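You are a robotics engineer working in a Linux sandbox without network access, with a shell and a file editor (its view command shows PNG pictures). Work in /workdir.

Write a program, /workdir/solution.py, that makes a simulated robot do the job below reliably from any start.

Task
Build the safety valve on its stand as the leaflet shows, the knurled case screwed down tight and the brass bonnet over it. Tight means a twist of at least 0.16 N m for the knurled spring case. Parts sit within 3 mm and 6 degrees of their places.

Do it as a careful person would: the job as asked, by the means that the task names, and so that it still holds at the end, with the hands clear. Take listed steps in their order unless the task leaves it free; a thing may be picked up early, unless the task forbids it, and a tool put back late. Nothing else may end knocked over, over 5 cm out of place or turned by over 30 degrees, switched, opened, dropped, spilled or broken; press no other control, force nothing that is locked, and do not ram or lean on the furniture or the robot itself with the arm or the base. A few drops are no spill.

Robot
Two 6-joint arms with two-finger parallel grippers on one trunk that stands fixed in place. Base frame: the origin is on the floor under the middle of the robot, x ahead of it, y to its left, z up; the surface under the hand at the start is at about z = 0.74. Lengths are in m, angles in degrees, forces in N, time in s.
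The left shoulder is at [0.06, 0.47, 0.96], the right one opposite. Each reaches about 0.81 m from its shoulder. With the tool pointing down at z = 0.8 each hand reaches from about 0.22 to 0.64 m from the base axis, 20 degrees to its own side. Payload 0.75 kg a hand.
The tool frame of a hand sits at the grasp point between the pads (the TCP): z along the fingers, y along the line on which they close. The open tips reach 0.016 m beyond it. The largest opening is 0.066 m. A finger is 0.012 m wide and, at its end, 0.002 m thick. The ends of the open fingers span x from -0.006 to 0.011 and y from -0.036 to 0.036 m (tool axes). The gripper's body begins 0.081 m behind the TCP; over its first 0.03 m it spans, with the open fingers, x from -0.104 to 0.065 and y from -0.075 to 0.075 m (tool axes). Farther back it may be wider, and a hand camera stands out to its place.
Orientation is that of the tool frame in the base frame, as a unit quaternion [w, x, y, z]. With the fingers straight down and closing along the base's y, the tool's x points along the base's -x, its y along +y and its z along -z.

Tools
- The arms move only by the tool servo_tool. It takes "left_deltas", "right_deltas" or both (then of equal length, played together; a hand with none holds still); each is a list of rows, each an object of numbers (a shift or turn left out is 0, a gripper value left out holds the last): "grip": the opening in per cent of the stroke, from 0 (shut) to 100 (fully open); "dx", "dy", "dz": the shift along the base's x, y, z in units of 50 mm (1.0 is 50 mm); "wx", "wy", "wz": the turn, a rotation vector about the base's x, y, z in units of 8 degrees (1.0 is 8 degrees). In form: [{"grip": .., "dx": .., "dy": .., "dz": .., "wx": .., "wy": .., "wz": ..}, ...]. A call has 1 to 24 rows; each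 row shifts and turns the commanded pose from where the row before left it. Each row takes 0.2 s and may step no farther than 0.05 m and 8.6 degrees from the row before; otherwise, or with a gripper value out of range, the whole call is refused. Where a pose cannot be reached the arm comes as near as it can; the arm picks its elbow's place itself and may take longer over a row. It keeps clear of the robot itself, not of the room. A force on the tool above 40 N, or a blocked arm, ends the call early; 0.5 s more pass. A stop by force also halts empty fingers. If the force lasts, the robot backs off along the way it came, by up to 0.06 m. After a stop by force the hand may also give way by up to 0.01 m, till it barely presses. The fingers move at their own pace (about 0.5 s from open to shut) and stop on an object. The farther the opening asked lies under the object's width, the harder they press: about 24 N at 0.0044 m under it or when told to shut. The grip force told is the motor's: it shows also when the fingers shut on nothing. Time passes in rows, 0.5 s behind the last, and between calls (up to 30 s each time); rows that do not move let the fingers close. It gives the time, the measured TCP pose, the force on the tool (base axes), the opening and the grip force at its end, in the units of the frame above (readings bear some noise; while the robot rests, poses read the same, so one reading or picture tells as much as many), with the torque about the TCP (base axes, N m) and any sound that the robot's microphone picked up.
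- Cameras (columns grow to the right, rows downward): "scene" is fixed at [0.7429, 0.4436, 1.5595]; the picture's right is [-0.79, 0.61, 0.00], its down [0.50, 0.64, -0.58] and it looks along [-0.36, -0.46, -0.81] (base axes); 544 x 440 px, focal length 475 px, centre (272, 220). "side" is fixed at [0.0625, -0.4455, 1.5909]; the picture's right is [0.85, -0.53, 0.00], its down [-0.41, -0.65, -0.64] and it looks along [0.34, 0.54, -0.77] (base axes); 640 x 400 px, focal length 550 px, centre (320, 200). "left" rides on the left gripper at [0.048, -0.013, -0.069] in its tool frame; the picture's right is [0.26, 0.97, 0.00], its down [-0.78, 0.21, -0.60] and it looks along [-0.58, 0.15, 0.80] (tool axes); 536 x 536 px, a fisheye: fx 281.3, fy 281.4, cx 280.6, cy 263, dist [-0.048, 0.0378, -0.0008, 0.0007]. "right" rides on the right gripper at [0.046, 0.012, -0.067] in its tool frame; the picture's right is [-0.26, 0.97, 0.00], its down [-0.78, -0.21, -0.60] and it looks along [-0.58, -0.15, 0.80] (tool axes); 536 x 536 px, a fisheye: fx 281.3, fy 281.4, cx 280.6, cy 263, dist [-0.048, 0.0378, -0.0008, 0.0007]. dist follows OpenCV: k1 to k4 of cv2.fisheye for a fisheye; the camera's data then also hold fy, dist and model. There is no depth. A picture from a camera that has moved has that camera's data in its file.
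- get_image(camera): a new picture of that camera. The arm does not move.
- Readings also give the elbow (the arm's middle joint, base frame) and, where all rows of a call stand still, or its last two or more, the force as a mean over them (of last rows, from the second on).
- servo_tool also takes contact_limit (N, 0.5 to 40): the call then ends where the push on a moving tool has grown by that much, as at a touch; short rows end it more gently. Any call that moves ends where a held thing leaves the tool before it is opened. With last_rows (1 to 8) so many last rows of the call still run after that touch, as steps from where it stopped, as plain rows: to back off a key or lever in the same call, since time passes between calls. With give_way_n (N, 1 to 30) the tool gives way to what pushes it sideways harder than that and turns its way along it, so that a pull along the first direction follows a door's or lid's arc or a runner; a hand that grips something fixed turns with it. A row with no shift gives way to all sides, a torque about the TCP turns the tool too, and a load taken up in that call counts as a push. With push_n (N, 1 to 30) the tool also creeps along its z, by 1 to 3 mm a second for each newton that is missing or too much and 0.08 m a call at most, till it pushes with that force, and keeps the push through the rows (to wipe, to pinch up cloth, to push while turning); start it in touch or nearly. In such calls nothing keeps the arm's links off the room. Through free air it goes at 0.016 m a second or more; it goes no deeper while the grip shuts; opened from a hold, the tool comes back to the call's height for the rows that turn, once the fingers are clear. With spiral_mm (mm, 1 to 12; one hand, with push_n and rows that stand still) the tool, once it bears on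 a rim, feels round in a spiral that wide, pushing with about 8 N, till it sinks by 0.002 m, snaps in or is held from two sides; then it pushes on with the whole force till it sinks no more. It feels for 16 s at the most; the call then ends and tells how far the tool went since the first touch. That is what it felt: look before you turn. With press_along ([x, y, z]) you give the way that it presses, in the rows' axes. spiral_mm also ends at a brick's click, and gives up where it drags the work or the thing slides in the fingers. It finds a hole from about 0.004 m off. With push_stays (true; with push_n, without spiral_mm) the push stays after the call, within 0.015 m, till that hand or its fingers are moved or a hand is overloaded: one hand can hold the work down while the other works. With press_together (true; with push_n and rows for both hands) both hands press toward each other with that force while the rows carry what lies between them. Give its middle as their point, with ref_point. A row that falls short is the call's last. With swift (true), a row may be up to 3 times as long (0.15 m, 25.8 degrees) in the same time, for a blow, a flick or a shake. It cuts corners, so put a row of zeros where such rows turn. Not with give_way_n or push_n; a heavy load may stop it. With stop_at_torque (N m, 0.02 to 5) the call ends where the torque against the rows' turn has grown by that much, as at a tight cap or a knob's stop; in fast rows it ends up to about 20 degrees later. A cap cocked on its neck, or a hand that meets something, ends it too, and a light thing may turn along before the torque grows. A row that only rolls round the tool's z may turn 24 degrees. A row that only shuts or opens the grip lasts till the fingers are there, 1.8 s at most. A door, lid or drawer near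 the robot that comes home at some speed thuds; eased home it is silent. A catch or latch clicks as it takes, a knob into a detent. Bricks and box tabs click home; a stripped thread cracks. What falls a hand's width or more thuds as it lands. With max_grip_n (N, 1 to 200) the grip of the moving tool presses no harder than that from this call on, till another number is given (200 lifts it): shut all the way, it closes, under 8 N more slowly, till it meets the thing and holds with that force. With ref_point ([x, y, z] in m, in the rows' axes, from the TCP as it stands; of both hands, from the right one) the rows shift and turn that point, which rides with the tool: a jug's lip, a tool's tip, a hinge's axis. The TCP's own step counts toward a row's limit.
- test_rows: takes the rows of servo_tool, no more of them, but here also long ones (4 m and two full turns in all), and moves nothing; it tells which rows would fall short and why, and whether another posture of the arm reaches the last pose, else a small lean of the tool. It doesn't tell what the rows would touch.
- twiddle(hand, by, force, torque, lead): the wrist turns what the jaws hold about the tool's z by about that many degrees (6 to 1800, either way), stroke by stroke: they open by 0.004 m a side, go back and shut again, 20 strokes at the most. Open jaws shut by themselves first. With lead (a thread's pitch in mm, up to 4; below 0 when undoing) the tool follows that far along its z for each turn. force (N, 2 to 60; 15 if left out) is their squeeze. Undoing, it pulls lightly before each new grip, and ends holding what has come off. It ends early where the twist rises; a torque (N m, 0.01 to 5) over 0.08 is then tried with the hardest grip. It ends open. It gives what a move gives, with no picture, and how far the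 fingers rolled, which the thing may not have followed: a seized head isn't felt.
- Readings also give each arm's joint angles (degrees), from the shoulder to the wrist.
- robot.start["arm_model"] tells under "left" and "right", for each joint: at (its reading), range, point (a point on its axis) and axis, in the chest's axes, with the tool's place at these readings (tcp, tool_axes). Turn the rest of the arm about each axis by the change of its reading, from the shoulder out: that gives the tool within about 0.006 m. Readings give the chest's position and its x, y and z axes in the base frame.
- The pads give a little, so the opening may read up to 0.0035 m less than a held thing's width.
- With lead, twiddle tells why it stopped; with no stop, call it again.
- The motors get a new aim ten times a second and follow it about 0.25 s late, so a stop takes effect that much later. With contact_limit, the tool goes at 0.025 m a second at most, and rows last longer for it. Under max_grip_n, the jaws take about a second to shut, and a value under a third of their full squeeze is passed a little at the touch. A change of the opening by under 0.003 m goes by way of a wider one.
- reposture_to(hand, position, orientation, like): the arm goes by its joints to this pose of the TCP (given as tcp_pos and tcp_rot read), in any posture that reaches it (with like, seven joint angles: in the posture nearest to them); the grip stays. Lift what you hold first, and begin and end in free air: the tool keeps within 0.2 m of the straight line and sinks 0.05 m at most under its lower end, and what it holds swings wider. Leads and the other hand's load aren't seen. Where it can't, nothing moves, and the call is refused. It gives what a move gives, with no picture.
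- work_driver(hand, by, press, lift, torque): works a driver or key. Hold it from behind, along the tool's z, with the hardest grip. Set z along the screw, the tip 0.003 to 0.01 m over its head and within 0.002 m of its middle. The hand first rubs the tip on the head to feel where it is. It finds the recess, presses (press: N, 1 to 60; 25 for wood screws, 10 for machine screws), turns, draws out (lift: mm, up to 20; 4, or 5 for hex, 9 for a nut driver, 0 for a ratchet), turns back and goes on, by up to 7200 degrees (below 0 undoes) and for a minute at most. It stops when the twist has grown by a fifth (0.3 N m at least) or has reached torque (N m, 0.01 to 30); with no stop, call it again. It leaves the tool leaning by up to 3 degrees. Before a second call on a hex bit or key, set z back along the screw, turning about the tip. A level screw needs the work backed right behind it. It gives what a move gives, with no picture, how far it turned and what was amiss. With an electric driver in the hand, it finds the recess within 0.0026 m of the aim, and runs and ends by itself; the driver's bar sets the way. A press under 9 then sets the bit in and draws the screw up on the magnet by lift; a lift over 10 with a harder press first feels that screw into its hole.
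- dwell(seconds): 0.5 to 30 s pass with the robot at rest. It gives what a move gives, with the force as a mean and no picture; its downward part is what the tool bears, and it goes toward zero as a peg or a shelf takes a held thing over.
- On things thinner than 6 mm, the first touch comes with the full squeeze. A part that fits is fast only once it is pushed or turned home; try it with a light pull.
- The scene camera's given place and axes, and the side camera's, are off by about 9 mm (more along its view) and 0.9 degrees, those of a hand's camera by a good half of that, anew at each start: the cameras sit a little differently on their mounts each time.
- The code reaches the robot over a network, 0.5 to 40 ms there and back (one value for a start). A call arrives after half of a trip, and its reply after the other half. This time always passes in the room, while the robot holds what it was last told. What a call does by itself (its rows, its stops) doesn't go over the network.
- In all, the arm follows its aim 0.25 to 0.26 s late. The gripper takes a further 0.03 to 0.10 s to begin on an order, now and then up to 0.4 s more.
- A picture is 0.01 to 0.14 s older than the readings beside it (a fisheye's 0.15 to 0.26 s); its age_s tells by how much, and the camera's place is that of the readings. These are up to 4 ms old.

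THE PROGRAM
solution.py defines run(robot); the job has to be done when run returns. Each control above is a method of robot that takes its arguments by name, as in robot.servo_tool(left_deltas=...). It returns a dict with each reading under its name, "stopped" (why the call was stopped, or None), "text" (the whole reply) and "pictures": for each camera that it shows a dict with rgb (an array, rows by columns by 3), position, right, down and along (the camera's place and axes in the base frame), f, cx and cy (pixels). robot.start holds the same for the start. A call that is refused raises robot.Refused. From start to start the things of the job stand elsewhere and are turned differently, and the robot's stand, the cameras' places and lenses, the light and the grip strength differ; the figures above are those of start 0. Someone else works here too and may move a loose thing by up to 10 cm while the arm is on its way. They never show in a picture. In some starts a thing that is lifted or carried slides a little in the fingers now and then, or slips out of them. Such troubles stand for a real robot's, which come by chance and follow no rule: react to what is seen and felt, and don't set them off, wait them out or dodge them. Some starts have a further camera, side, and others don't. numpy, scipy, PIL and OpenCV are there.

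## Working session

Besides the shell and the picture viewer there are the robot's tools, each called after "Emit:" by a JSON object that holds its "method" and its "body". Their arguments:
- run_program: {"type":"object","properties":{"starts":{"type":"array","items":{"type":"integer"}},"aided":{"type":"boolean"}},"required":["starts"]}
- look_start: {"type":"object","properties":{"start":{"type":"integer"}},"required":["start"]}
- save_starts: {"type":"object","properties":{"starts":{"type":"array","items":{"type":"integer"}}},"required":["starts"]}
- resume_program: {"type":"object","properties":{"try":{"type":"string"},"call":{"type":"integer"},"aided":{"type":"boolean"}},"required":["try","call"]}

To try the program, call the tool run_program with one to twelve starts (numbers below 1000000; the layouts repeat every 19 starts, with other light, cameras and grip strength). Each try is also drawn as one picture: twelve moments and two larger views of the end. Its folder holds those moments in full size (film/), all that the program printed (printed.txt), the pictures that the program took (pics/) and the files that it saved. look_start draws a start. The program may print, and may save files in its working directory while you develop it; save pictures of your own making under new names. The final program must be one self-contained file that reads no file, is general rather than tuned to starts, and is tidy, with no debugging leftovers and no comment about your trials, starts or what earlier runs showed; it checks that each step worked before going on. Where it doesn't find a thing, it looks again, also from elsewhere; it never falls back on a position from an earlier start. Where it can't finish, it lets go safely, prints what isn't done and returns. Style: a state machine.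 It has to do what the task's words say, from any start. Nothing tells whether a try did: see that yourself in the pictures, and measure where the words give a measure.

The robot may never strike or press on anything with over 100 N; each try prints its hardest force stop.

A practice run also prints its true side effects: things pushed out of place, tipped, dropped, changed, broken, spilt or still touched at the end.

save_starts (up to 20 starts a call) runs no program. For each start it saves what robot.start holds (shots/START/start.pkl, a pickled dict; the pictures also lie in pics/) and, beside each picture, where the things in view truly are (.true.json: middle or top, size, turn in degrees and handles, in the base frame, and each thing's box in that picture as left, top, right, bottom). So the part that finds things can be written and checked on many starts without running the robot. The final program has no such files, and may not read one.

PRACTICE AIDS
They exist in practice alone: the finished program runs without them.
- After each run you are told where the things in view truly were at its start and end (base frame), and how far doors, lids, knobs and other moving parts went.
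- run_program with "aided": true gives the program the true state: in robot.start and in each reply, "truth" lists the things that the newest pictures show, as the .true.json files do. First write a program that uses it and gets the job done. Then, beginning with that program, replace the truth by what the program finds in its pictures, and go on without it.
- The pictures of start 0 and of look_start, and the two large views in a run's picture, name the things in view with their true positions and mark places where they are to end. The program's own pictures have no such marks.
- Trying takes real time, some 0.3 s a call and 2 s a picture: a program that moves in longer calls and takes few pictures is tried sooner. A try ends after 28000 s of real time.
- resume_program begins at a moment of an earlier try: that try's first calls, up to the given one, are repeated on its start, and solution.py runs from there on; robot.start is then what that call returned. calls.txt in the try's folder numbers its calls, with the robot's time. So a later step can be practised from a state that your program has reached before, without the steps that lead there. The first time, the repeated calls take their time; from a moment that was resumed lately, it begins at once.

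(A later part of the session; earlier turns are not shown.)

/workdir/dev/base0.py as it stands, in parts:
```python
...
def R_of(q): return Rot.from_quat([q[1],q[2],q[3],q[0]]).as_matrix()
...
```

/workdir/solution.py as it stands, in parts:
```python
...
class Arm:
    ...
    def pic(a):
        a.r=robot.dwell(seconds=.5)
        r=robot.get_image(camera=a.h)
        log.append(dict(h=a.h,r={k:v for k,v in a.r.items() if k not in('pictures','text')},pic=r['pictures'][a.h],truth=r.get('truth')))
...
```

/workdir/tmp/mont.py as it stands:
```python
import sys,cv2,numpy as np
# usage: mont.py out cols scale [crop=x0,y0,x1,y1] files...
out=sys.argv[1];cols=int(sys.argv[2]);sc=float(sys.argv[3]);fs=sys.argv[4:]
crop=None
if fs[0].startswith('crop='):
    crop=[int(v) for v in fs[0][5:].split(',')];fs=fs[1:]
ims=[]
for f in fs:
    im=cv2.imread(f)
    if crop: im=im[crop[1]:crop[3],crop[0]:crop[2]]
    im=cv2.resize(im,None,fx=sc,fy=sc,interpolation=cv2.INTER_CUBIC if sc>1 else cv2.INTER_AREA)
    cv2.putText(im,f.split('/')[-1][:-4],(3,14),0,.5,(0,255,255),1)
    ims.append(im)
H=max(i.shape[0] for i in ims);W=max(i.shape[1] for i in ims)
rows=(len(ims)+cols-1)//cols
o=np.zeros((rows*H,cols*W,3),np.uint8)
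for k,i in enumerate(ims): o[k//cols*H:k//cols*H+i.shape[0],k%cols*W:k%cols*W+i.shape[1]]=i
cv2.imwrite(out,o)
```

Emit:
{"method": "run_program", "body": {"starts": [2,6,12,16], "aided": true}}

```text
start 2: the program ran to its end; ended at 108 s after 110 calls; force stops 0; side effects: none; picture: runs/007_start2/film.png
truly, at the start (base frame, m): valve spindle middle [0.356, -0.128, 0.776], turned -156.0 degrees; valve spring middle [0.491, -0.042, 0.755], turned -53.0 degrees; spring collar middle [0.485, 0.242, 0.744], turned 150.0 degrees; brass bonnet middle [0.48, -0.132, 0.778], turned -129.0 degrees; knurled spring case middle [0.502, 0.011, 0.77], turned 95.0 degrees; safety valve leaflet middle [0.71, 0.056, 0.873], turned -97.0 degrees
truly, at the end (base frame, m): valve spindle middle [0.356, -0.128, 0.776], turned -156.0 degrees; valve spring middle [0.491, -0.042, 0.755], turned -53.0 degrees; spring collar middle [0.485, 0.242, 0.744], turned 150.0 degrees; brass bonnet middle [0.48, -0.132, 0.778], turned -129.0 degrees; knurled spring case middle [0.502, 0.011, 0.77], turned 95.0 degrees; steam whistle middle [0.525, -0.615, 0.754], turned -82.0 degrees
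truly, parts that move: card box left inner wall turns from 90 (shut) to 0 (open) degrees: 0 at the start, 0 to 0 on the way, 0 at the end

start 6: the program ran to its end; ended at 106 s after 110 calls; force stops 0; side effects: none; picture: runs/007_start6/film.png
truly, at the start (base frame, m): valve spindle middle [0.263, -0.119, 0.776], turned -167.0 degrees; valve spring middle [0.341, 0.141, 0.755], turned -130.0 degrees; spring collar middle [0.437, 0.079, 0.758], turned -135.0 degrees; brass bonnet middle [0.54, -0.148, 0.778], turned 154.0 degrees; knurled spring case middle [0.456, -0.174, 0.77], turned -68.0 degrees
truly, at the end (base frame, m): valve spindle middle [0.263, -0.119, 0.776], turned -167.0 degrees; valve spring middle [0.341, 0.141, 0.755], turned -130.0 degrees; spring collar middle [0.437, 0.079, 0.758], turned -135.0 degrees; brass bonnet middle [0.54, -0.148, 0.778], turned 154.0 degrees; knurled spring case middle [0.456, -0.174, 0.77], turned -68.0 degrees

start 12: the program ran to its end; ended at 106 s after 110 calls; force stops 0; side effects: none; picture: runs/007_start12/film.png
truly, at the start (base frame, m): valve spindle middle [0.256, 0.106, 0.749], turned -42.0 degrees; valve spring middle [0.337, -0.027, 0.748], turned 91.0 degrees; spring collar middle [0.484, 0.18, 0.751], turned -5.0 degrees; brass bonnet middle [0.537, -0.169, 0.778], turned -56.0 degrees; knurled spring case middle [0.441, -0.114, 0.77], turned 44.0 degrees; safety valve leaflet middle [0.746, -0.061, 0.873], turned -95.0 degrees
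truly, at the end (base frame, m): valve spindle middle [0.256, 0.106, 0.749], turned -42.0 degrees; valve spring middle [0.337, -0.027, 0.748], turned 91.0 degrees; spring collar middle [0.484, 0.18, 0.751], turned -5.0 degrees; brass bonnet middle [0.537, -0.169, 0.778], turned -56.0 degrees; knurled spring case middle [0.441, -0.114, 0.77], turned 44.0 degrees; steam whistle middle [0.575, -0.615, 0.754], turned -82.0 degrees

start 16: the program ran to its end; ended at 106 s after 110 calls; force stops 0; side effects: none; picture: runs/007_start16/film.png
truly, at the start (base frame, m): valve spindle middle [0.489, 0.173, 0.776], turned -135.0 degrees; valve spring middle [0.489, -0.057, 0.755], turned 37.0 degrees; spring collar middle [0.358, -0.097, 0.744], turned 90.0 degrees; brass bonnet middle [0.516, -0.251, 0.778], turned 36.0 degrees; knurled spring case middle [0.309, 0.101, 0.77], turned 96.0 degrees
truly, at the end (base frame, m): valve spindle middle [0.489, 0.173, 0.776], turned -135.0 degrees; valve spring middle [0.489, -0.057, 0.755], turned 37.0 degrees; spring collar middle [0.358, -0.097, 0.744], turned 90.0 degrees; brass bonnet middle [0.516, -0.251, 0.778], turned 36.0 degrees; knurled spring case middle [0.309, 0.101, 0.77], turned 96.0 degrees; steam whistle middle [0.575, -0.615, 0.754], turned -82.0 degrees
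```

View /workdir/tmp/a.png

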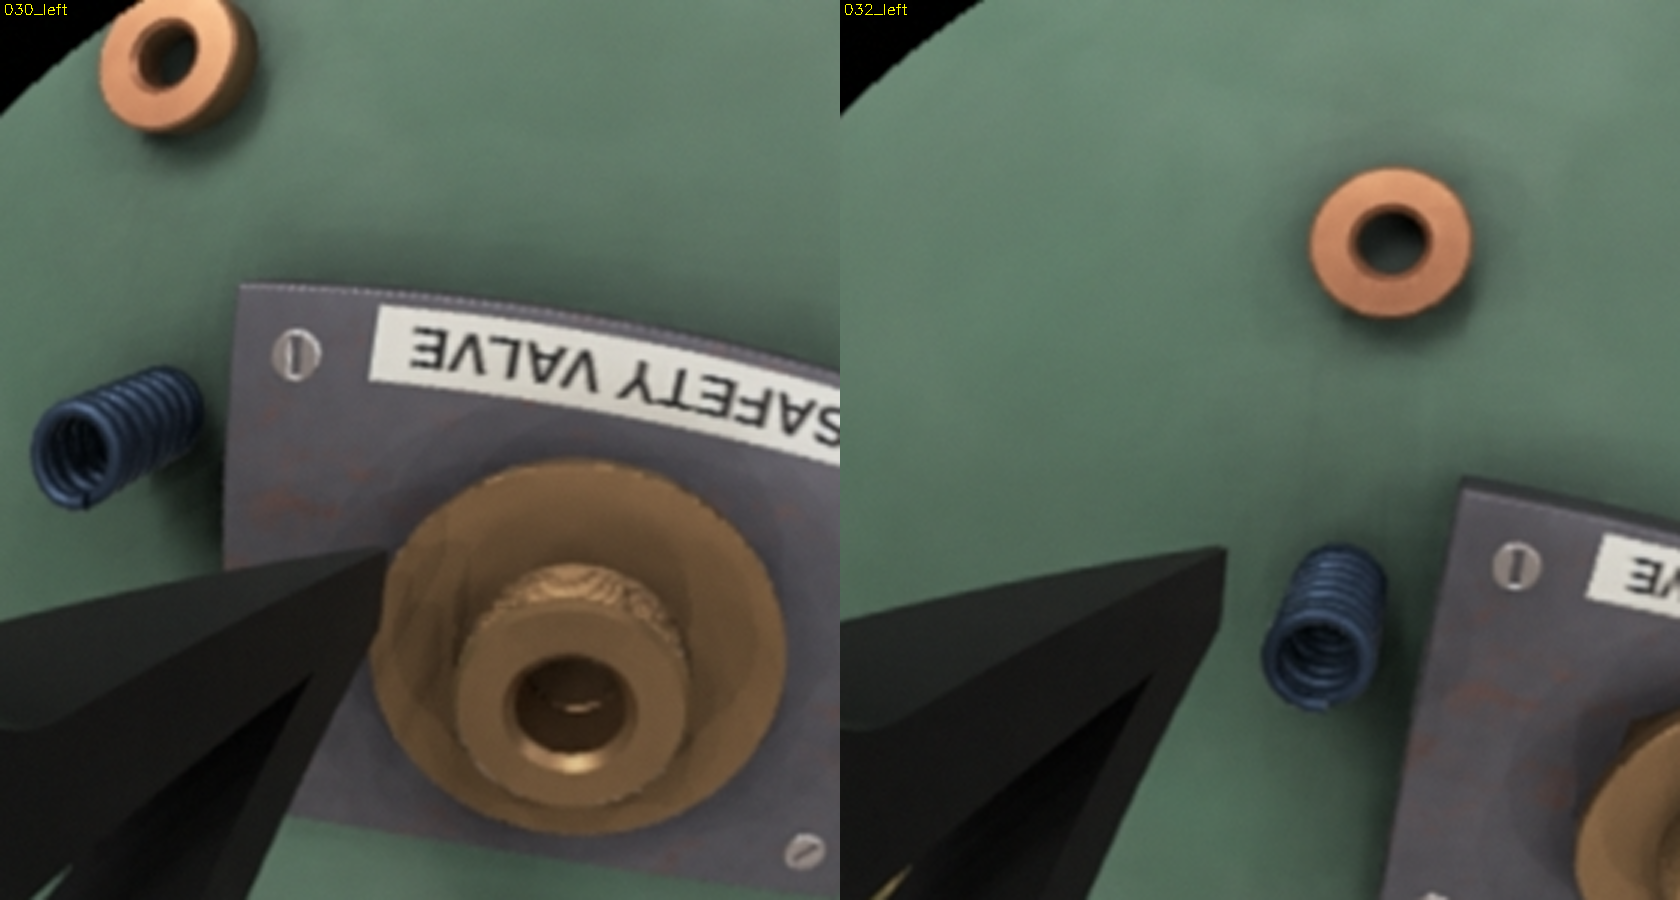

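```bash
cd /workdir; P=runs/007_start12/pics; python3 tmp/mont.py tmp/a.png 4 .75 $(ls $P/*_left.png | sed -n '2,13p')
```

```text
(no output)
```

View /workdir/tmp/a.png

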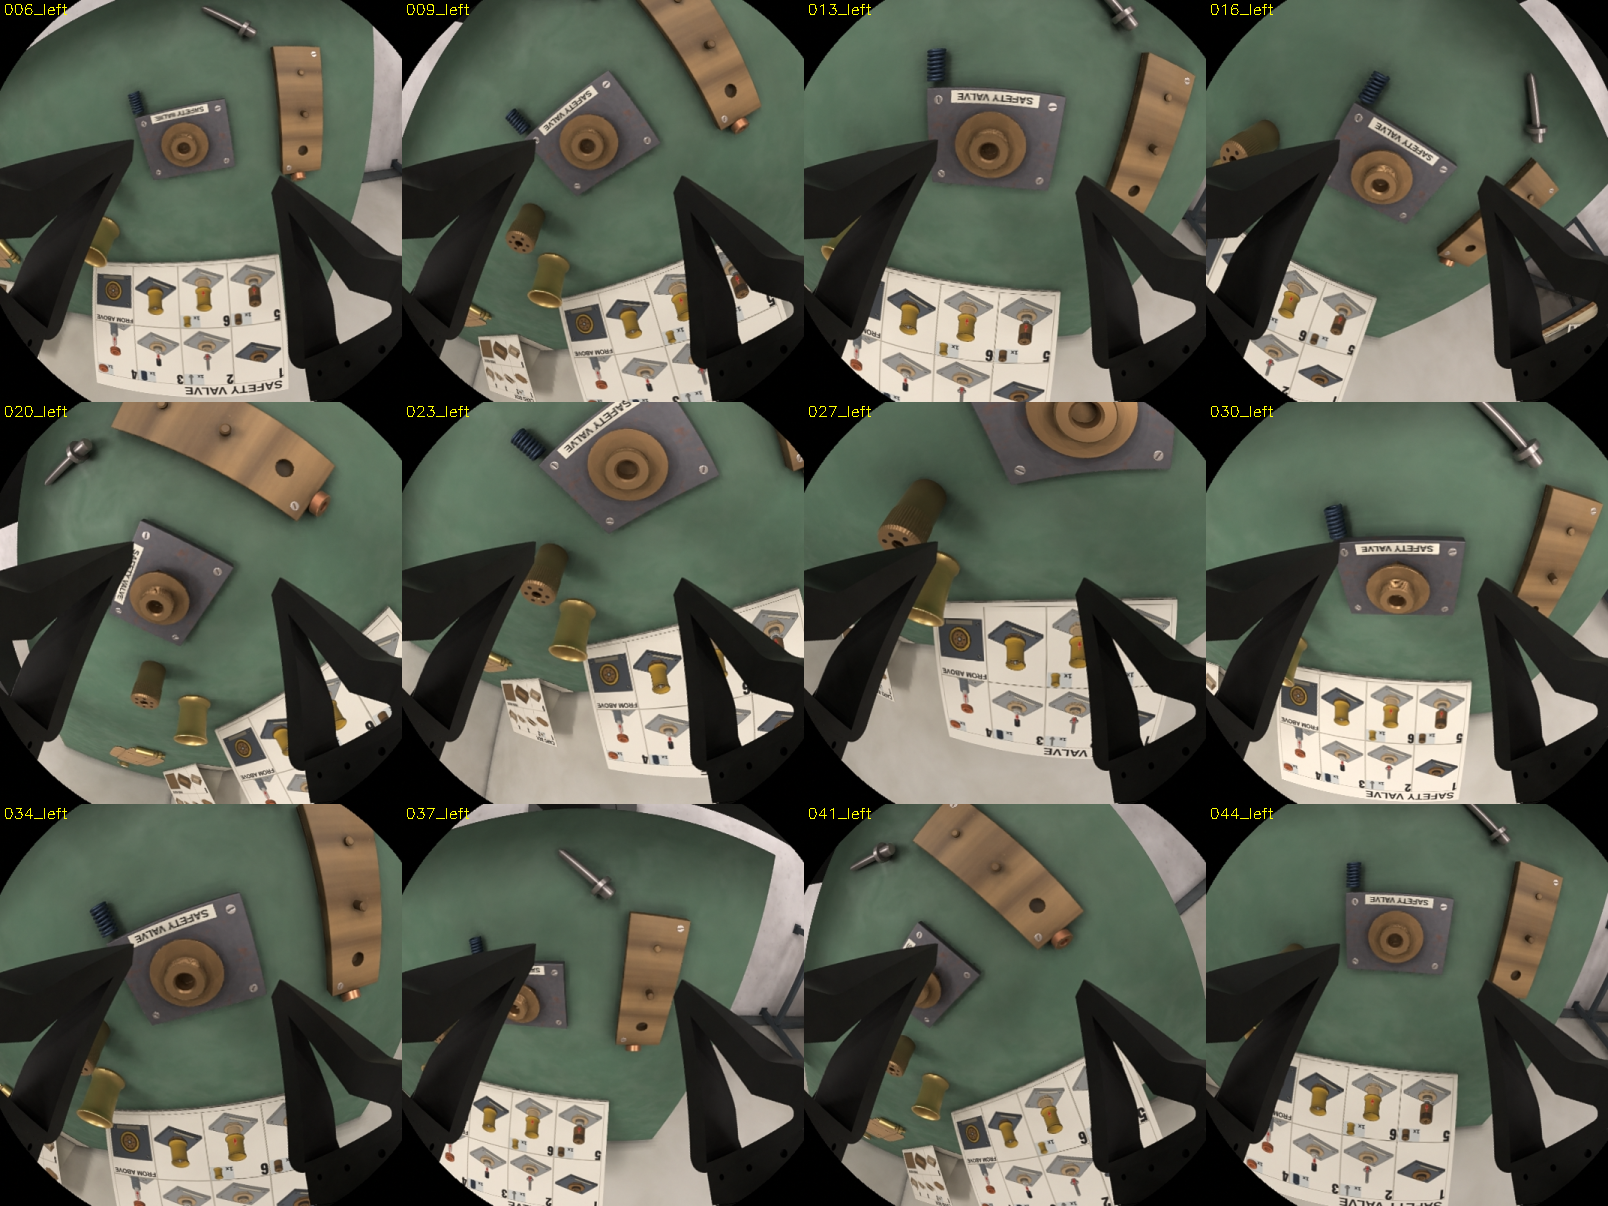

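```bash
cd /workdir; cat > dev/ld.py <<'E'
import pickle,numpy as np,cv2,sys
sys.path.insert(0,'/workdir/dev')
from base0 import *
def load(s): return pickle.load(open(f'/workdir/runs/007_start{s}/log.pkl','rb'))
def grid(im,x0,y0,x1,y1,sc,step=20,gam=1.0):
    c=im[y0:y1,x0:x1].astype('f4')/255
    c=(c**gam*255).astype('u1')
    c=cv2.resize(c,None,fx=sc,fy=sc,interpolation=cv2.INTER_CUBIC)[...,::-1].copy()
    for x in range((x0+step-1)//step*step,x1,step):
        X=int((x-x0+.5)*sc);cv2.line(c,(X,0),(X,6),(0,255,255),1);cv2.putText(c,str(x),(X-10,18),0,.35,(0,255,255),1)
        for y in range((y0+step-1)//step*step,y1,step):
            Y=int((y-y0+.5)*sc);cv2.circle(c,(X,Y),1,(0,255,255),-1)
    for y in range((y0+step-1)//step*step,y1,step):
        Y=int((y-y0+.5)*sc);cv2.putText(c,str(y),(2,Y+4),0,.35,(0,255,255),1)
    return c
E
python3 - <<'E'
import sys;sys.path.insert(0,'/workdir/dev')
from ld import *
L=load(16)
print([ (i,e['h'],e['r'][e['h']+'_gripper_width']) for i,e in enumerate(L) if i%17>=12])
a=[grid(L[i]['pic']['rgb'],0,136,536,536,1.5,gam=.55) for i in (29,31,32,33)]
cv2.imwrite('tmp/a.png',np.vstack([np.hstack(a[:2]),np.hstack(a[2:])]))
E
```

```text
[(12, 'left', 0.0661), (13, 'left', 0.0502), (14, 'left', 0.0332), (15, 'left', 0.0174), (16, 'left', 0.0), (29, 'right', 0.0659), (30, 'right', 0.05), (31, 'right', 0.0331), (32, 'right', 0.017), (33, 'right', 0.0)]
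```

View /workdir/tmp/a.png

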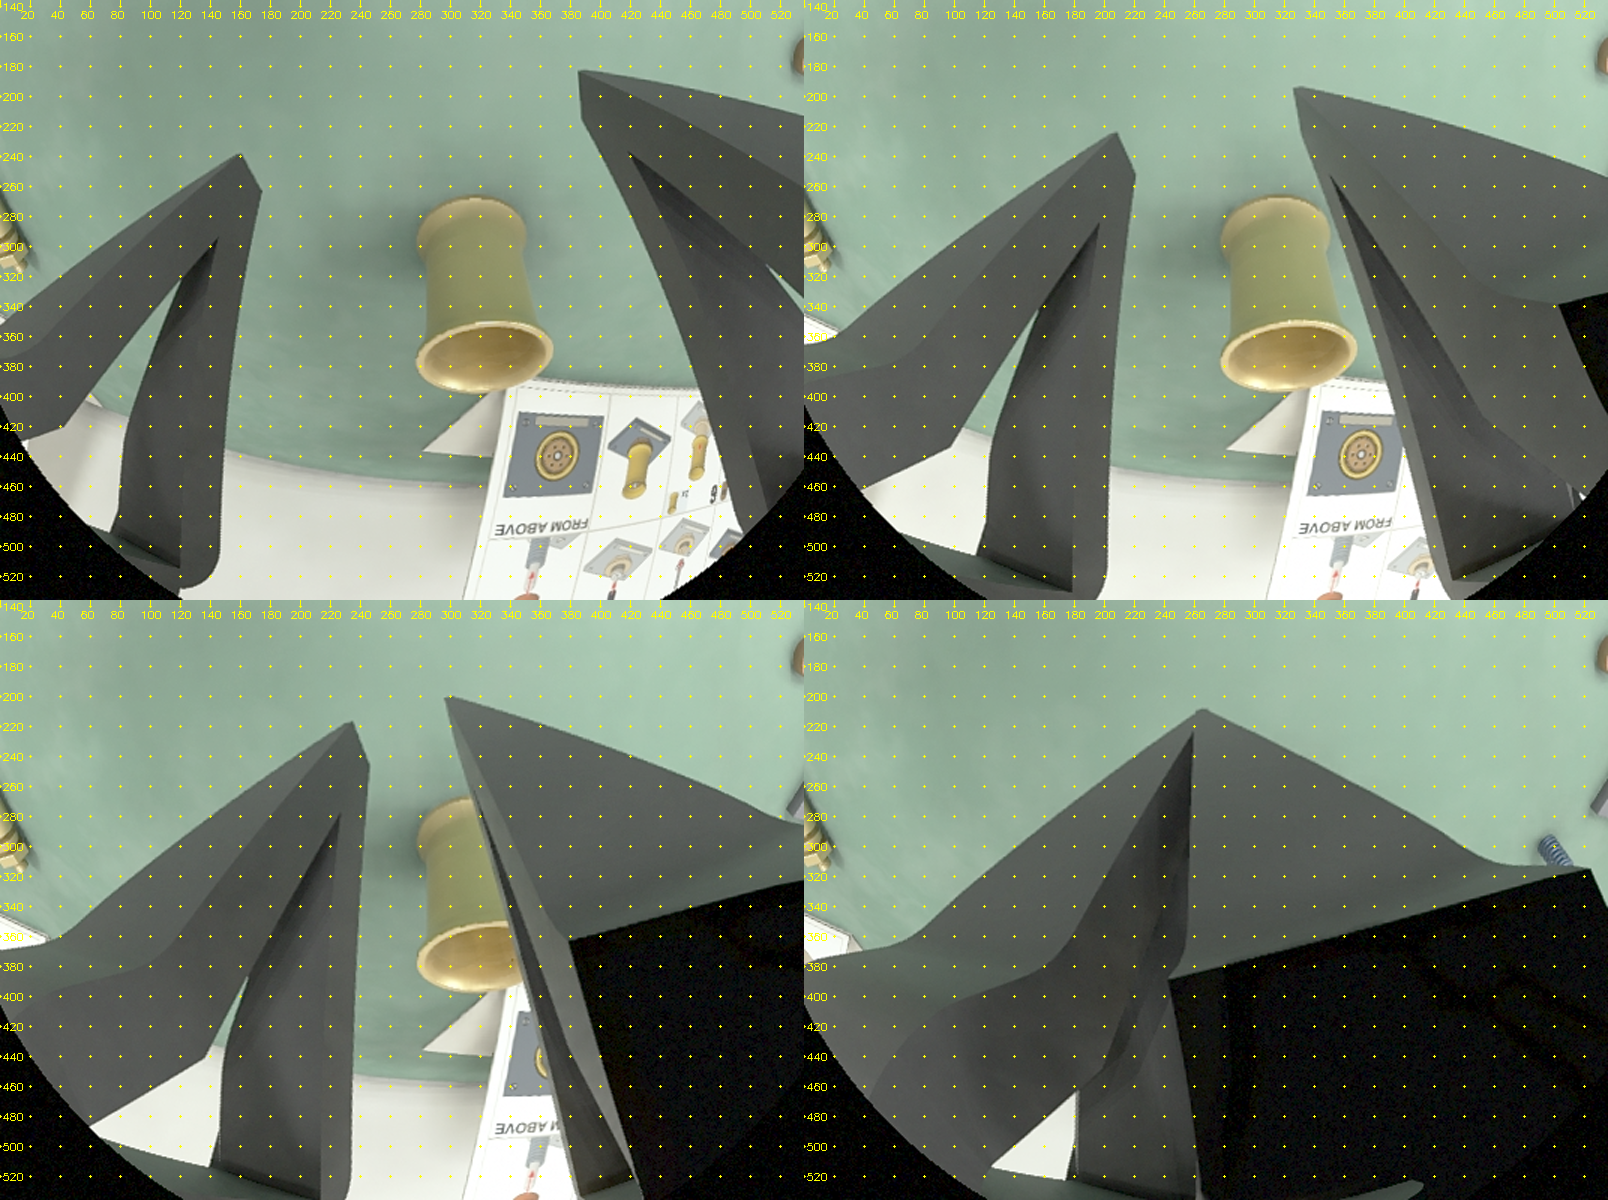

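```bash
cd /workdir; python3 - <<'E'
import cv2,numpy as np
ims=[]
for s in range(0,18):
    for h in ('left','right'):
        im=cv2.resize(cv2.imread(f'shots/{s}/pics/000_{h}.png'),(266,266),interpolation=cv2.INTER_AREA)
        cv2.putText(im,str(s),(3,14),0,.5,(0,255,255),1);ims.append(im)
cv2.imwrite('tmp/a.png',np.vstack([np.hstack(ims[i:i+6]) for i in range(0,30,6)]))
E
```

```text
(no output)
```

View /workdir/tmp/a.png

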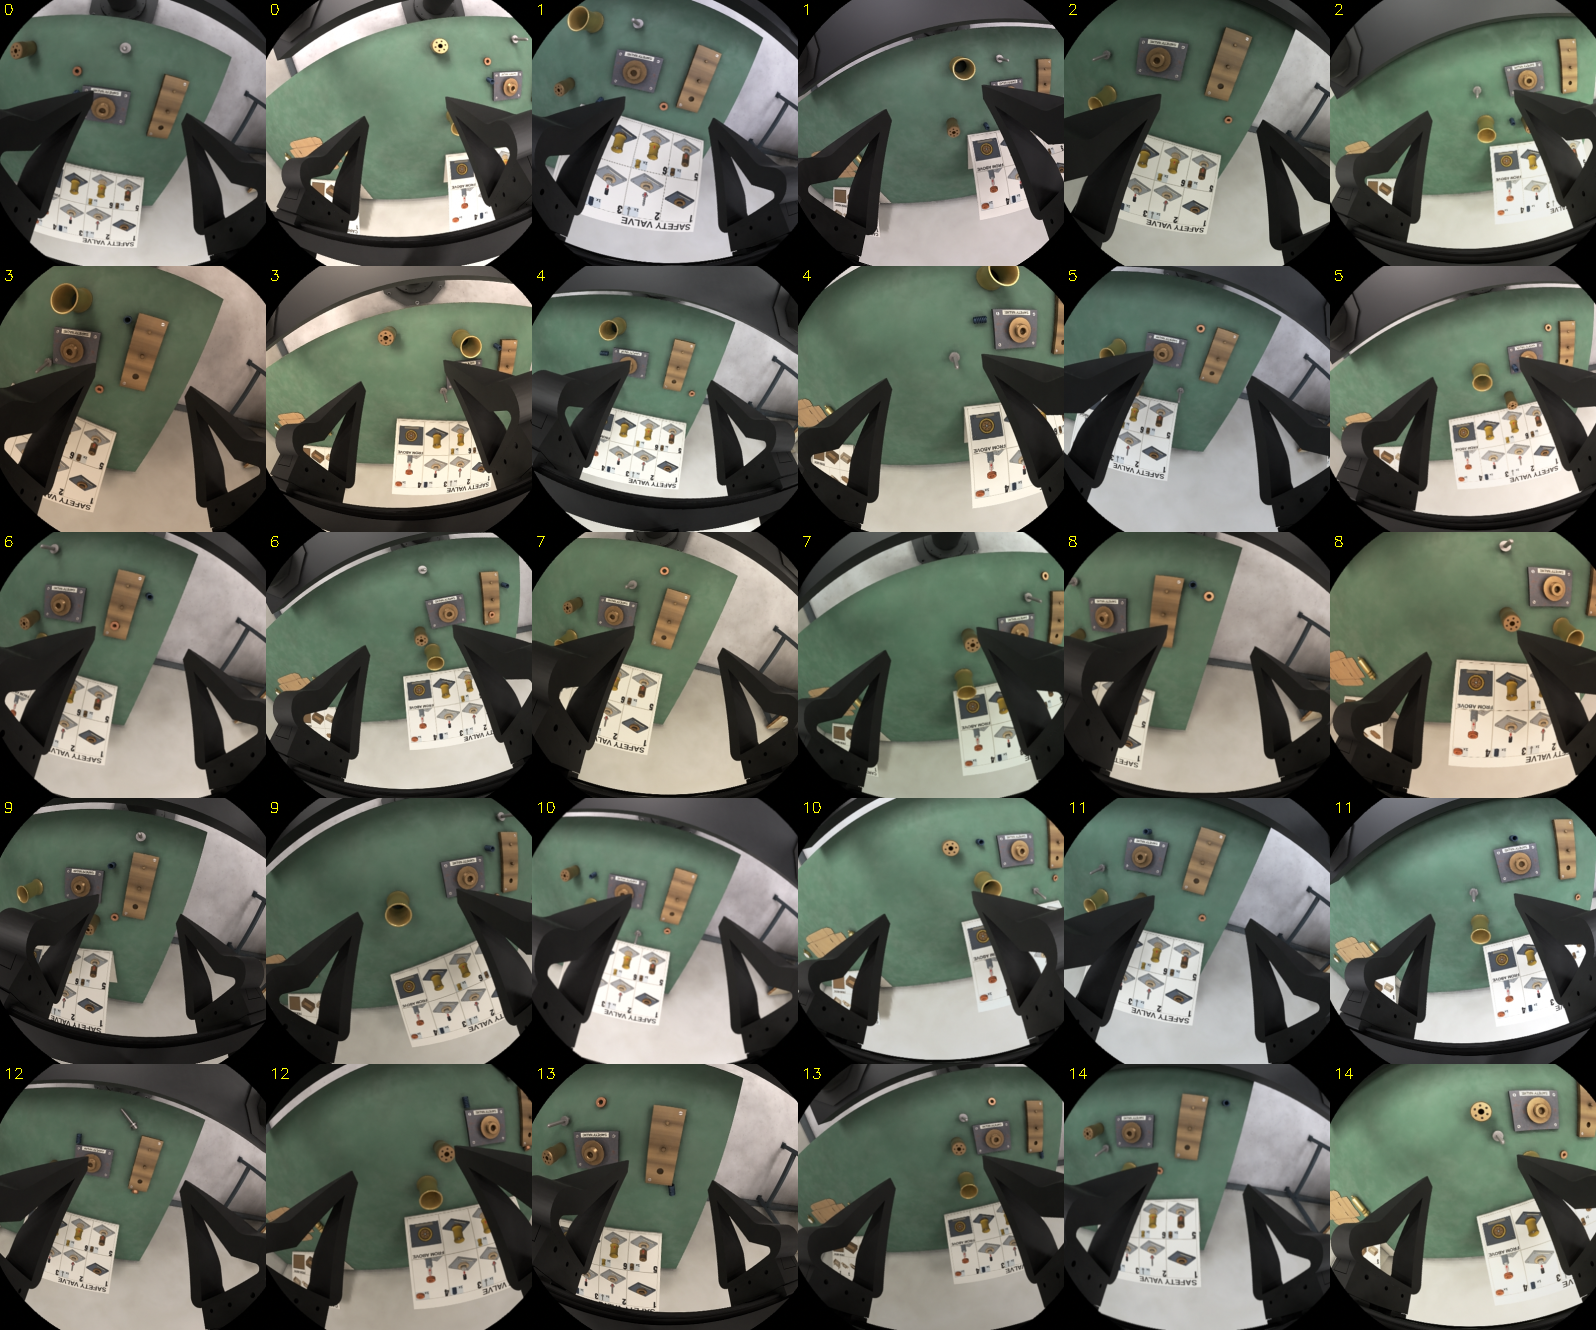

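```bash
cd /workdir; cat > dev/vis0.py <<'E'
import numpy as np, cv2
from scipy.spatial.transform import Rotation as Rot
def unit(v): return v/np.maximum(np.linalg.norm(v,axis=-1,keepdims=True),1e-12)
def rotm(w): return Rot.from_rotvec(w).as_matrix()
def rotv(R): return Rot.from_matrix(R).as_rotvec()
TABLE_RGB=np.array([.33,.46,.37],'f4')
class View:
    def __init__(s,pic):
        s.raw=pic['rgb'];im=pic['rgb'].astype('f4')/255
        s.f=np.array([pic['f'],pic.get('fy',pic['f'])]);s.c=np.array([pic['cx'],pic['cy']]);s.dist=pic.get('dist')
        s.R=Rot.from_matrix(np.array([pic['right'],pic['down'],pic['along']]).T).as_matrix();s.p=np.array(pic['position'],float)
        sm=cv2.blur(im,(5,5))[::4,::4].reshape(-1,3)
        g=(sm[:,1]>1.12*sm[:,0])&(sm[:,1]>1.03*sm[:,2])&(sm[:,1]>.15)
        s.table=np.median(sm[g],0)
        s.im=im*(TABLE_RGB/s.table)
    def pix(s,P):
        r=np.maximum(np.hypot(P[...,0],P[...,1]),1e-9);th=np.arctan2(r,P[...,2]);k=s.dist;t2=th*th
        return P[...,:2]*(th*(1+t2*(k[0]+t2*(k[1]+t2*(k[2]+t2*k[3]))))/r)[...,None]*s.f+s.c
    def project(s,P): return s.pix((P-s.p)@s.R)
    def rays(s,uv):
        m=(np.asarray(uv,float)-s.c)/s.f;d=np.maximum(np.linalg.norm(m,axis=-1),1e-9);th=d.copy();k=s.dist
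        for i in range(8):
            t2=th*th;th=d/(1+t2*(k[0]+t2*(k[1]+t2*(k[2]+t2*k[3]))))
        return np.concatenate([m*(np.sin(th)/d)[...,None],np.cos(th)[...,None]],-1)
    def sample(s,uv):
        return cv2.remap(s.im,uv[...,0].astype('f4'),uv[...,1].astype('f4'),cv2.INTER_LINEAR)
def edges(v,uv,n,reach,cue):
    "best edge along each normal; cue (N,3) signed colour weights or zeros for any edge"
    st=np.arange(-reach-1.5,reach+1.51,.5);t=np.stack([-n[:,1],n[:,0]],1)
    base=uv[:,None]+st[None,:,None]*n[:,None]
    pr=sum(v.sample(base+k*t[:,None]) for k in(-1,0,1))/3
    d=(pr[:,4:]+pr[:,3:-1]-pr[:,1:-3]-pr[:,:-4])/2;lum=pr[:,2:-2].mean(-1);st=st[2:-2]
    g=np.where((np.abs(cue).sum(1)>0)[:,None],np.maximum((d*cue[:,None]).sum(-1),0),np.linalg.norm(d,axis=-1))
    a,b,c=g[:,:-2],g[:,1:-1],g[:,2:]
    peak=(b>=a)&(b>c);off=st[1:-1]+.25*(a-c)/np.minimum(a-2*b+c,-1e-9)*peak
    strength=np.where(peak,b/(lum[:,1:-1]+.1),0)
    k=np.argmax(np.sqrt(strength)*np.exp(-.5*(off/(.7*reach))**2),1);i=np.arange(len(uv))
    return off[i,k],strength[i,k]
E
python3 - <<'E'
import sys;sys.path.insert(0,'/workdir/dev')
from ld import *
from vis0 import *
from scipy.optimize import least_squares
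L=load(16);e=L[29];v=View(e['pic']);R=R_of(e['r']['right_tcp_rot']);Rc=R.T@v.R;pc=R.T@(v.p-e['r']['right_tcp_pos'])
W=[.0659,.0331,.017,0]
obs=[(0,-1,0,160,238),(0,-1,1,207,223),(0,-1,2,234,216),(0,-1,3,264,208),(1,-1,0,174,263),(1,-1,1,221,252),(1,-1,2,246,246),(0,1,0,385,182),(0,1,1,326,195),(0,1,2,296,200),(1,1,0,387,214),(1,1,1,331,224),(2,-1,0,144,512),(2,-1,1,202,518),(2,-1,2,233,521),(3,-1,0,144,294),(3,-1,1,196,284),(3,-1,2,226,278),(3,1,0,419,237),(3,1,1,351,253)]
def f(x):
    P=x[3:].reshape(-1,2);r=[]
    for k,sd,i,u,w in obs:
        r+=list(v.pix((np.array([P[k,0],sd*W[i]/2,P[k,1]])-pc-x[:3])@Rc)-[u,w])
    return np.r_[r,(P[0,1]-.016)*1e4,(P[0,0]+P[1,0])*1e4]
o=least_squares(f,np.r_[0,0,0,.005,.016,-.005,.016,-.01,-.04,0,0]);print(o.x*1000,np.round(o.fun,1))
E
```

```text
[-13.821  -0.069  17.566   5.011  16.     -5.011  16.498 -18.689 -51.734   0.622  -4.755] [-0.4 -0.9  0.4  0.1  0.2 -0.2  0.4  0.1  0.3 -0.8 -0.4 -1.1  0.1 -1.1  0.8  0.7  0.2 -0.9 -0.1  0.7  0.9  0.6  1.3  1.8 -6.9 -6.3  1.3  1.7 10.2  3.2 -2.9  1.2 -0.4
  0.2  1.8 -0.5 -1.7  0.9 -7.3  0.5 -0.  -0. ]
```

```bash
cd /workdir; cat > dev/fing.py <<'E'
import sys;sys.path.insert(0,'/workdir/dev')
from ld import *
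from vis0 import *
from scipy.optimize import least_squares
def outline(sh,w):
    ax,bx,t,cx,dx,dy,gap,bz=sh
    A2=np.array([ax,t,.016]);A=np.array([ax,0,.016]);B=np.array([bx,0,bz]);C=np.array([cx,0,-.04]);D=np.array([dx,dy,-.02])
    P=[];T=[]
    for sd in(-1,1):
        for a,b,n,lo,hi in((D,A2,24,0,.94),(A,B,6,.2,.8),(B,C,24,.05,1)):
            m=np.array([1,sd,1]);u=np.linspace(lo,hi,n)[:,None]
            P.append((a+(b-a)*u+[0,w/2+gap,0])*m);T.append(np.tile(unit(b-a)*m*sd,(n,1)))
    return np.vstack(P),np.vstack(T)
def uvn(v,Rc,pc,P,T):
    uv=v.pix((P-pc)@Rc);t=unit(v.pix((P+1e-4*T-pc)@Rc)-uv);return uv,np.stack([t[...,1],-t[...,0]],-1)
if __name__=='__main__':
  sh=np.array([.005,-.005,.0015,-.016,.014,.018,0,.016])
  sets=[]
  for s in(2,6,12,16):
    L=load(s)
    for h,i0 in(('left',12),('right',29)):
        vs=[(View(L[i]['pic']),L[i]['r'][h+'_gripper_width']) for i in(i0,i0+1,i0+2)]
        Rs=[];ps=[]
        for e in L[i0-12:i0+5]:
            v=View(e['pic']);R=R_of(e['r'][h+'_tcp_rot']);Rs.append(R.T@v.R);ps.append(R.T@(v.p-e['r'][h+'_tcp_pos']))
        Rc=Rot.from_matrix(Rs).mean().as_matrix();pc=np.mean(ps,0)
        G=np.stack(np.meshgrid(np.arange(-6,6.1,1.5),np.arange(-6,6.1,1.5),np.arange(-30,30,2.)),-1).reshape(-1,3)/1000@Rc.T+pc
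        v,w=vs[0];P,T=outline(sh,w);uv,n=uvn(v,Rc,G[:,None],P,T)
        dark=lambda u:np.clip((v.sample(u)[...,1]-.12)/.15,0,1)
        sc=(dark(uv+3*n)-dark(uv-3*n)).mean(1);k=sc.argmax()
        print(s,h,np.std(ps,0)*1000,pc*1000,(G[k]-pc)@Rc*1000,sc[k],sc.min())
        sets.append([vs,Rc,pc,np.r_[(G[k]-pc)@Rc,0,0,0]])
  for reach in(10,6,4,3,3):
    O=[]
    for vs,Rc,pc,x in sets:
        o=[]
        for v,w in vs:
            uv,n=uvn(v,Rc@rotm(x[3:]),pc+Rc@x[:3],*outline(sh,w));off,st=edges(v,uv,n,reach,np.full((len(uv),3),.577))
            ok=(st>.08)&(np.linalg.norm(uv-268,axis=1)<290)&(uv.min(1)>5)&(uv.max(1)<530);o.append((uv+off[:,None]*n,n,ok))
        O.append(o)
    def f(z):
        r=[]
        for i,(vs,Rc,pc,_) in enumerate(sets):
            x=z[8+7*i:15+7*i]
            for (v,w),(tg,n,ok) in zip(vs,O[i]):
                r.append((((v.pix((outline(z[:8],w)[0]-pc-Rc@x[:3])@Rc@rotm(x[3:6]))-tg)*n).sum(1)+x[6])*ok/.5)
            r.append(x/[.002,.002,.012,.009,.009,.009,.3])
        return np.concatenate(r+[[(z[0]+z[1])*1e5,(z[7]-.016)*1e4]])
    o=least_squares(f,np.r_[sh,np.concatenate([np.r_[s[3][:6],0] for s in sets])],loss='soft_l1',x_scale=.001)
    sh=o.x[:8]
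    for i,s in enumerate(sets): s[3]=o.x[8+7*i:14+7*i]
    print(reach,sh*1000,np.sqrt(np.mean(o.fun**2))*.5)
  X=o.x[8:].reshape(-1,7);print(np.c_[X[:,:3]*1000,np.degrees(X[:,3:6]),X[:,6]])
  pickle.dump([(s[1],s[2],s[3]) for s in sets],open('/workdir/tmp/mounts.pkl','wb'))
  ims=[]
  for vs,Rc,pc,x in sets[:2]:
    v,w=vs[1];im=cv2.resize(v.raw[150:,:,::-1],None,fx=1.5,fy=1.5);uv,n=uvn(v,Rc@rotm(x[3:]),pc+Rc@x[:3],*outline(sh,w))
    for u in uv: cv2.circle(im,tuple(((u-[0,150]+.5)*1.5).astype(int)),1,(0,0,255),-1)
    ims.append(im)
  cv2.imwrite('/workdir/tmp/a.png',np.hstack(ims))
E
python3 dev/fing.py
```

```text
2 left [0.256 0.228 0.146] [ 47.463 -13.165 -68.565] [-1.5  0.  28. ] 0.037900165 -0.56000113
2 right [0.199 0.204 0.138] [ 47.606  13.085 -68.657] [ 4.5  6.  24. ] 0.072778754 -0.68193775
6 left [0.274 0.231 0.152] [ 47.136 -12.932 -68.592] [-6.   4.5 26. ] 0.092758074 -0.61828244
6 right [0.308 0.113 0.15 ] [ 47.84   13.205 -68.659] [ 1.5  6.  28. ] 0.07231076 -0.67729074
12 left [0.297 0.347 0.164] [ 48.517 -13.155 -68.418] [-4.5  6.  28. ] 0.07614417 -0.71656656
12 right [0.322 0.271 0.118] [ 47.139  12.207 -68.41 ] [  4.5  -4.5 -14. ] 0.084931746 -0.6977605
16 left [0.462 0.164 0.149] [ 47.78  -11.713 -68.317] [-1.5  6.  22. ] 0.071981266 -0.6752927
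16 right [0.186 0.315 0.16 ] [ 48.585  12.437 -68.445] [ -4.5  -6.  -30. ] 0.041375946 -0.6161797
10 [  4.804  -4.803   5.793 -14.276  17.843   8.526   1.351  16.022] 2.444438891530703
6 [  5.39   -5.39    3.682 -13.482  18.907   1.026   2.374  16.007] 1.3030565990818932
4 [  5.818  -5.818   2.509 -14.452  18.596   1.53    3.206  15.963] 0.7998747347907258
3 [  5.595  -5.595   3.428 -13.861  19.635  -0.238   3.434  15.976] 0.569181673145439
3 [  5.094  -5.094   3.586 -14.     19.588  -0.889   3.842  15.963] 0.6464330240183699
[[ -7.305  -4.563  16.91   -4.917   3.106  -3.765  -1.337]
 [ 15.594   2.52   23.609   3.567  -9.049  -0.528   0.138]
 [ -5.084   5.048  16.866   0.636  -0.61    0.562  -0.13 ]
 [  2.6     0.778  23.416  -1.895  -0.787   0.298  -0.2  ]
 [ -5.018   2.819  20.095  -3.021   1.173   2.095   0.238]
 [  1.116  -1.123 -26.405  -0.23    0.277  -0.448  -0.031]
 [  0.337   5.724   9.819  -4.217   0.384   3.389   0.064]
 [  4.166 -13.886   7.516   0.81   -0.694   1.625  -0.105]]
```

View /workdir/tmp/a.png

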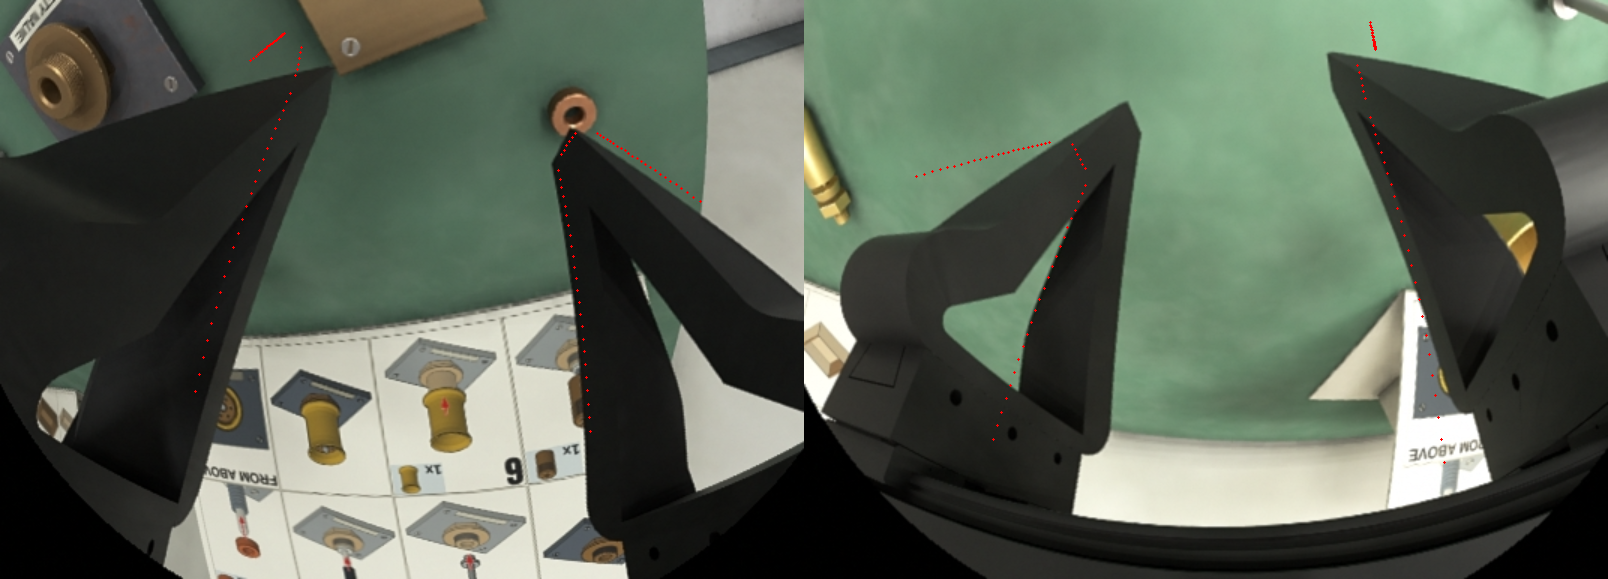

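```bash
cd /workdir; sed -i 's/np.stack(\[t\[...,1\],-t\[...,0\]\],-1)/np.stack([-t[...,1],t[...,0]],-1)/' dev/fing.py; python3 dev/fing.py
```

```text
2 left [0.256 0.228 0.146] [ 47.463 -13.165 -68.565] [-4.5 -1.5 12. ] 0.56000113 -0.037900165
2 right [0.199 0.204 0.138] [ 47.606  13.085 -68.657] [-1.5  6.  -2. ] 0.68193775 -0.072778754
6 left [0.274 0.231 0.152] [ 47.136 -12.932 -68.592] [-0.  0.  6.] 0.61828244 -0.092758074
6 right [0.308 0.113 0.15 ] [ 47.84   13.205 -68.659] [-3.  3.  2.] 0.67729074 -0.07231076
12 left [0.297 0.347 0.164] [ 48.517 -13.155 -68.418] [ 3.   1.5 10. ] 0.71656656 -0.07614417
12 right [0.322 0.271 0.118] [ 47.139  12.207 -68.41 ] [ 1.5  6.  14. ] 0.6977605 -0.084931746
16 left [0.462 0.164 0.149] [ 47.78  -11.713 -68.317] [ 6. -0.  2.] 0.6752927 -0.071981266
16 right [0.186 0.315 0.16 ] [ 48.585  12.437 -68.445] [ 3.  -1.5 22. ] 0.6161797 -0.041375946
10 [  2.21   -2.21   -2.636 -14.439  10.925  11.581   5.137  15.934] 2.101535666467136
6 [  6.098  -6.098  -5.76  -15.231  15.443  -9.686   4.004  15.963] 0.6126523588077313
4 [  5.553  -5.553  -4.674 -14.967  16.476  -9.739   4.143  16.004] 0.8441963423372597
3 [  5.19   -5.19   -3.971 -14.325  15.094  -6.161   3.988  15.986] 0.8507112854264486
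3 [  5.356  -5.356  -3.405 -14.782  14.753  -4.379   3.803  15.986] 0.750197768487745
[[-4.908 -4.142 19.669 -0.068 -1.441 -1.883 -1.341]
 [-1.038  2.937  7.501  0.981  0.59   1.238  1.453]
 [-0.917 -0.754 11.296  1.347 -1.297 -1.921  0.009]
 [-2.838  0.677  7.578  0.505  0.474  0.741  1.175]
 [ 1.694 -0.287 16.6    0.618 -0.422 -1.713 -0.035]
 [ 1.297  0.803 22.809 -1.178  1.451  1.324  0.234]
 [ 7.556 -0.698  8.151  1.433 -0.789  0.246  0.88 ]
 [ 3.405 -4.927 30.69  -0.231  1.278  1.881  0.495]]
```

View /workdir/tmp/a.png

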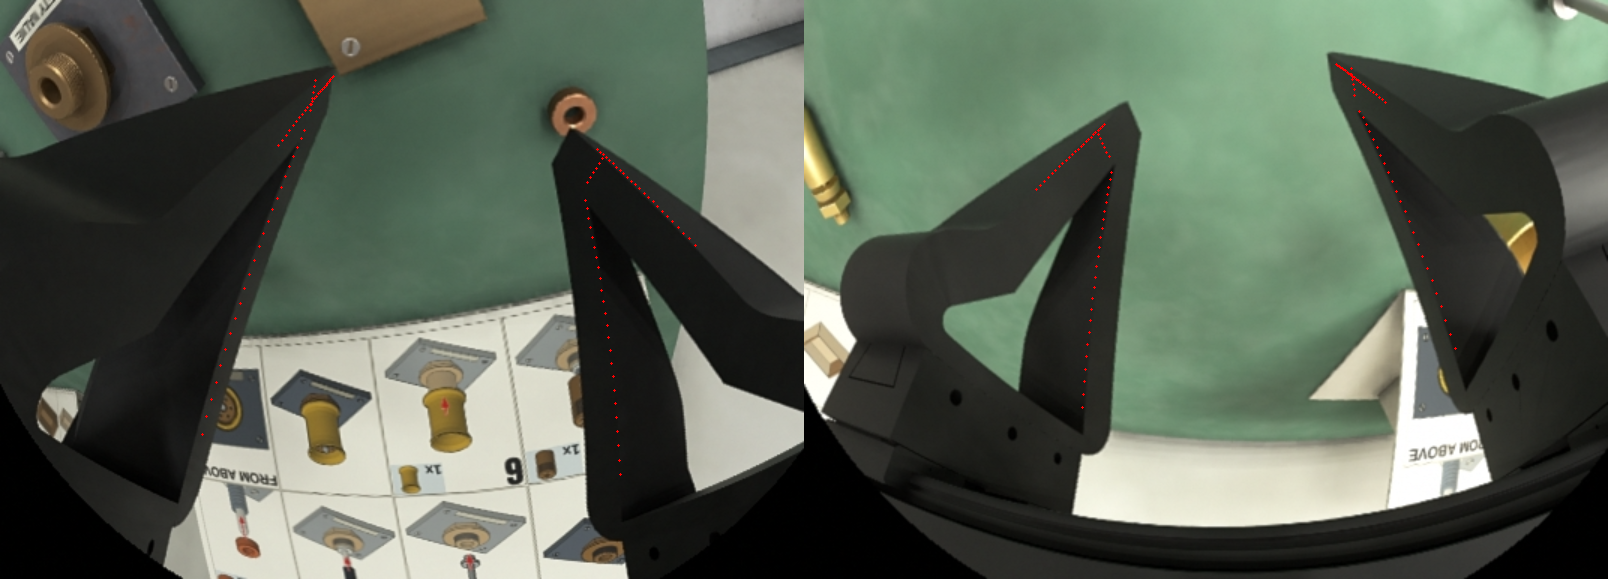

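```bash
cd /workdir; python3 - <<'E'
import sys;sys.path.insert(0,'/workdir/dev')
from ld import *
from vis0 import *
from scipy.optimize import least_squares
L=load(16);e=L[29];v=View(e['pic']);R=R_of(e['r']['right_tcp_rot']);Rc=R.T@v.R;pc=R.T@(v.p-e['r']['right_tcp_pos'])+[-.0138,0,.0176]
obs=[(.0659,-1,0,350),(.0659,-1,100,277),(.0659,1,536,213),(.0659,1,460,195),(.0331,-1,20,352),(.0331,1,536,255),(0,-1,100,342),(0,1,440,297),(.017,-1,60,345),(.017,1,480,266)]
def f(x):
    r=[]
    for i,(w,sd,u,vv) in enumerate(obs):
        P=np.array([.005,.0015,.016]);P=P+(np.array([x[0],x[1],-.02])-P)*x[2+i];P[1]=sd*(P[1]+w/2)
        r+=list(v.pix((P-pc)@Rc)-[u,vv])
    return r
o=least_squares(f,np.r_[.015,.02,np.ones(10)*.7]);print(o.x,np.round(o.fun,1))
E
```

```text
[0.012 0.017 1.364 0.551 1.009 0.572 1.413 1.319 1.286 1.38  1.323 1.289] [ 0.6  0.7 -0.9 -1.2 -0.2  0.7  0.  -0.1  3.8  4.5 -0.5  1.2 -5.1 -6.  -0.2  0.3 -1.  -1.2 -0.3  0.7]
```

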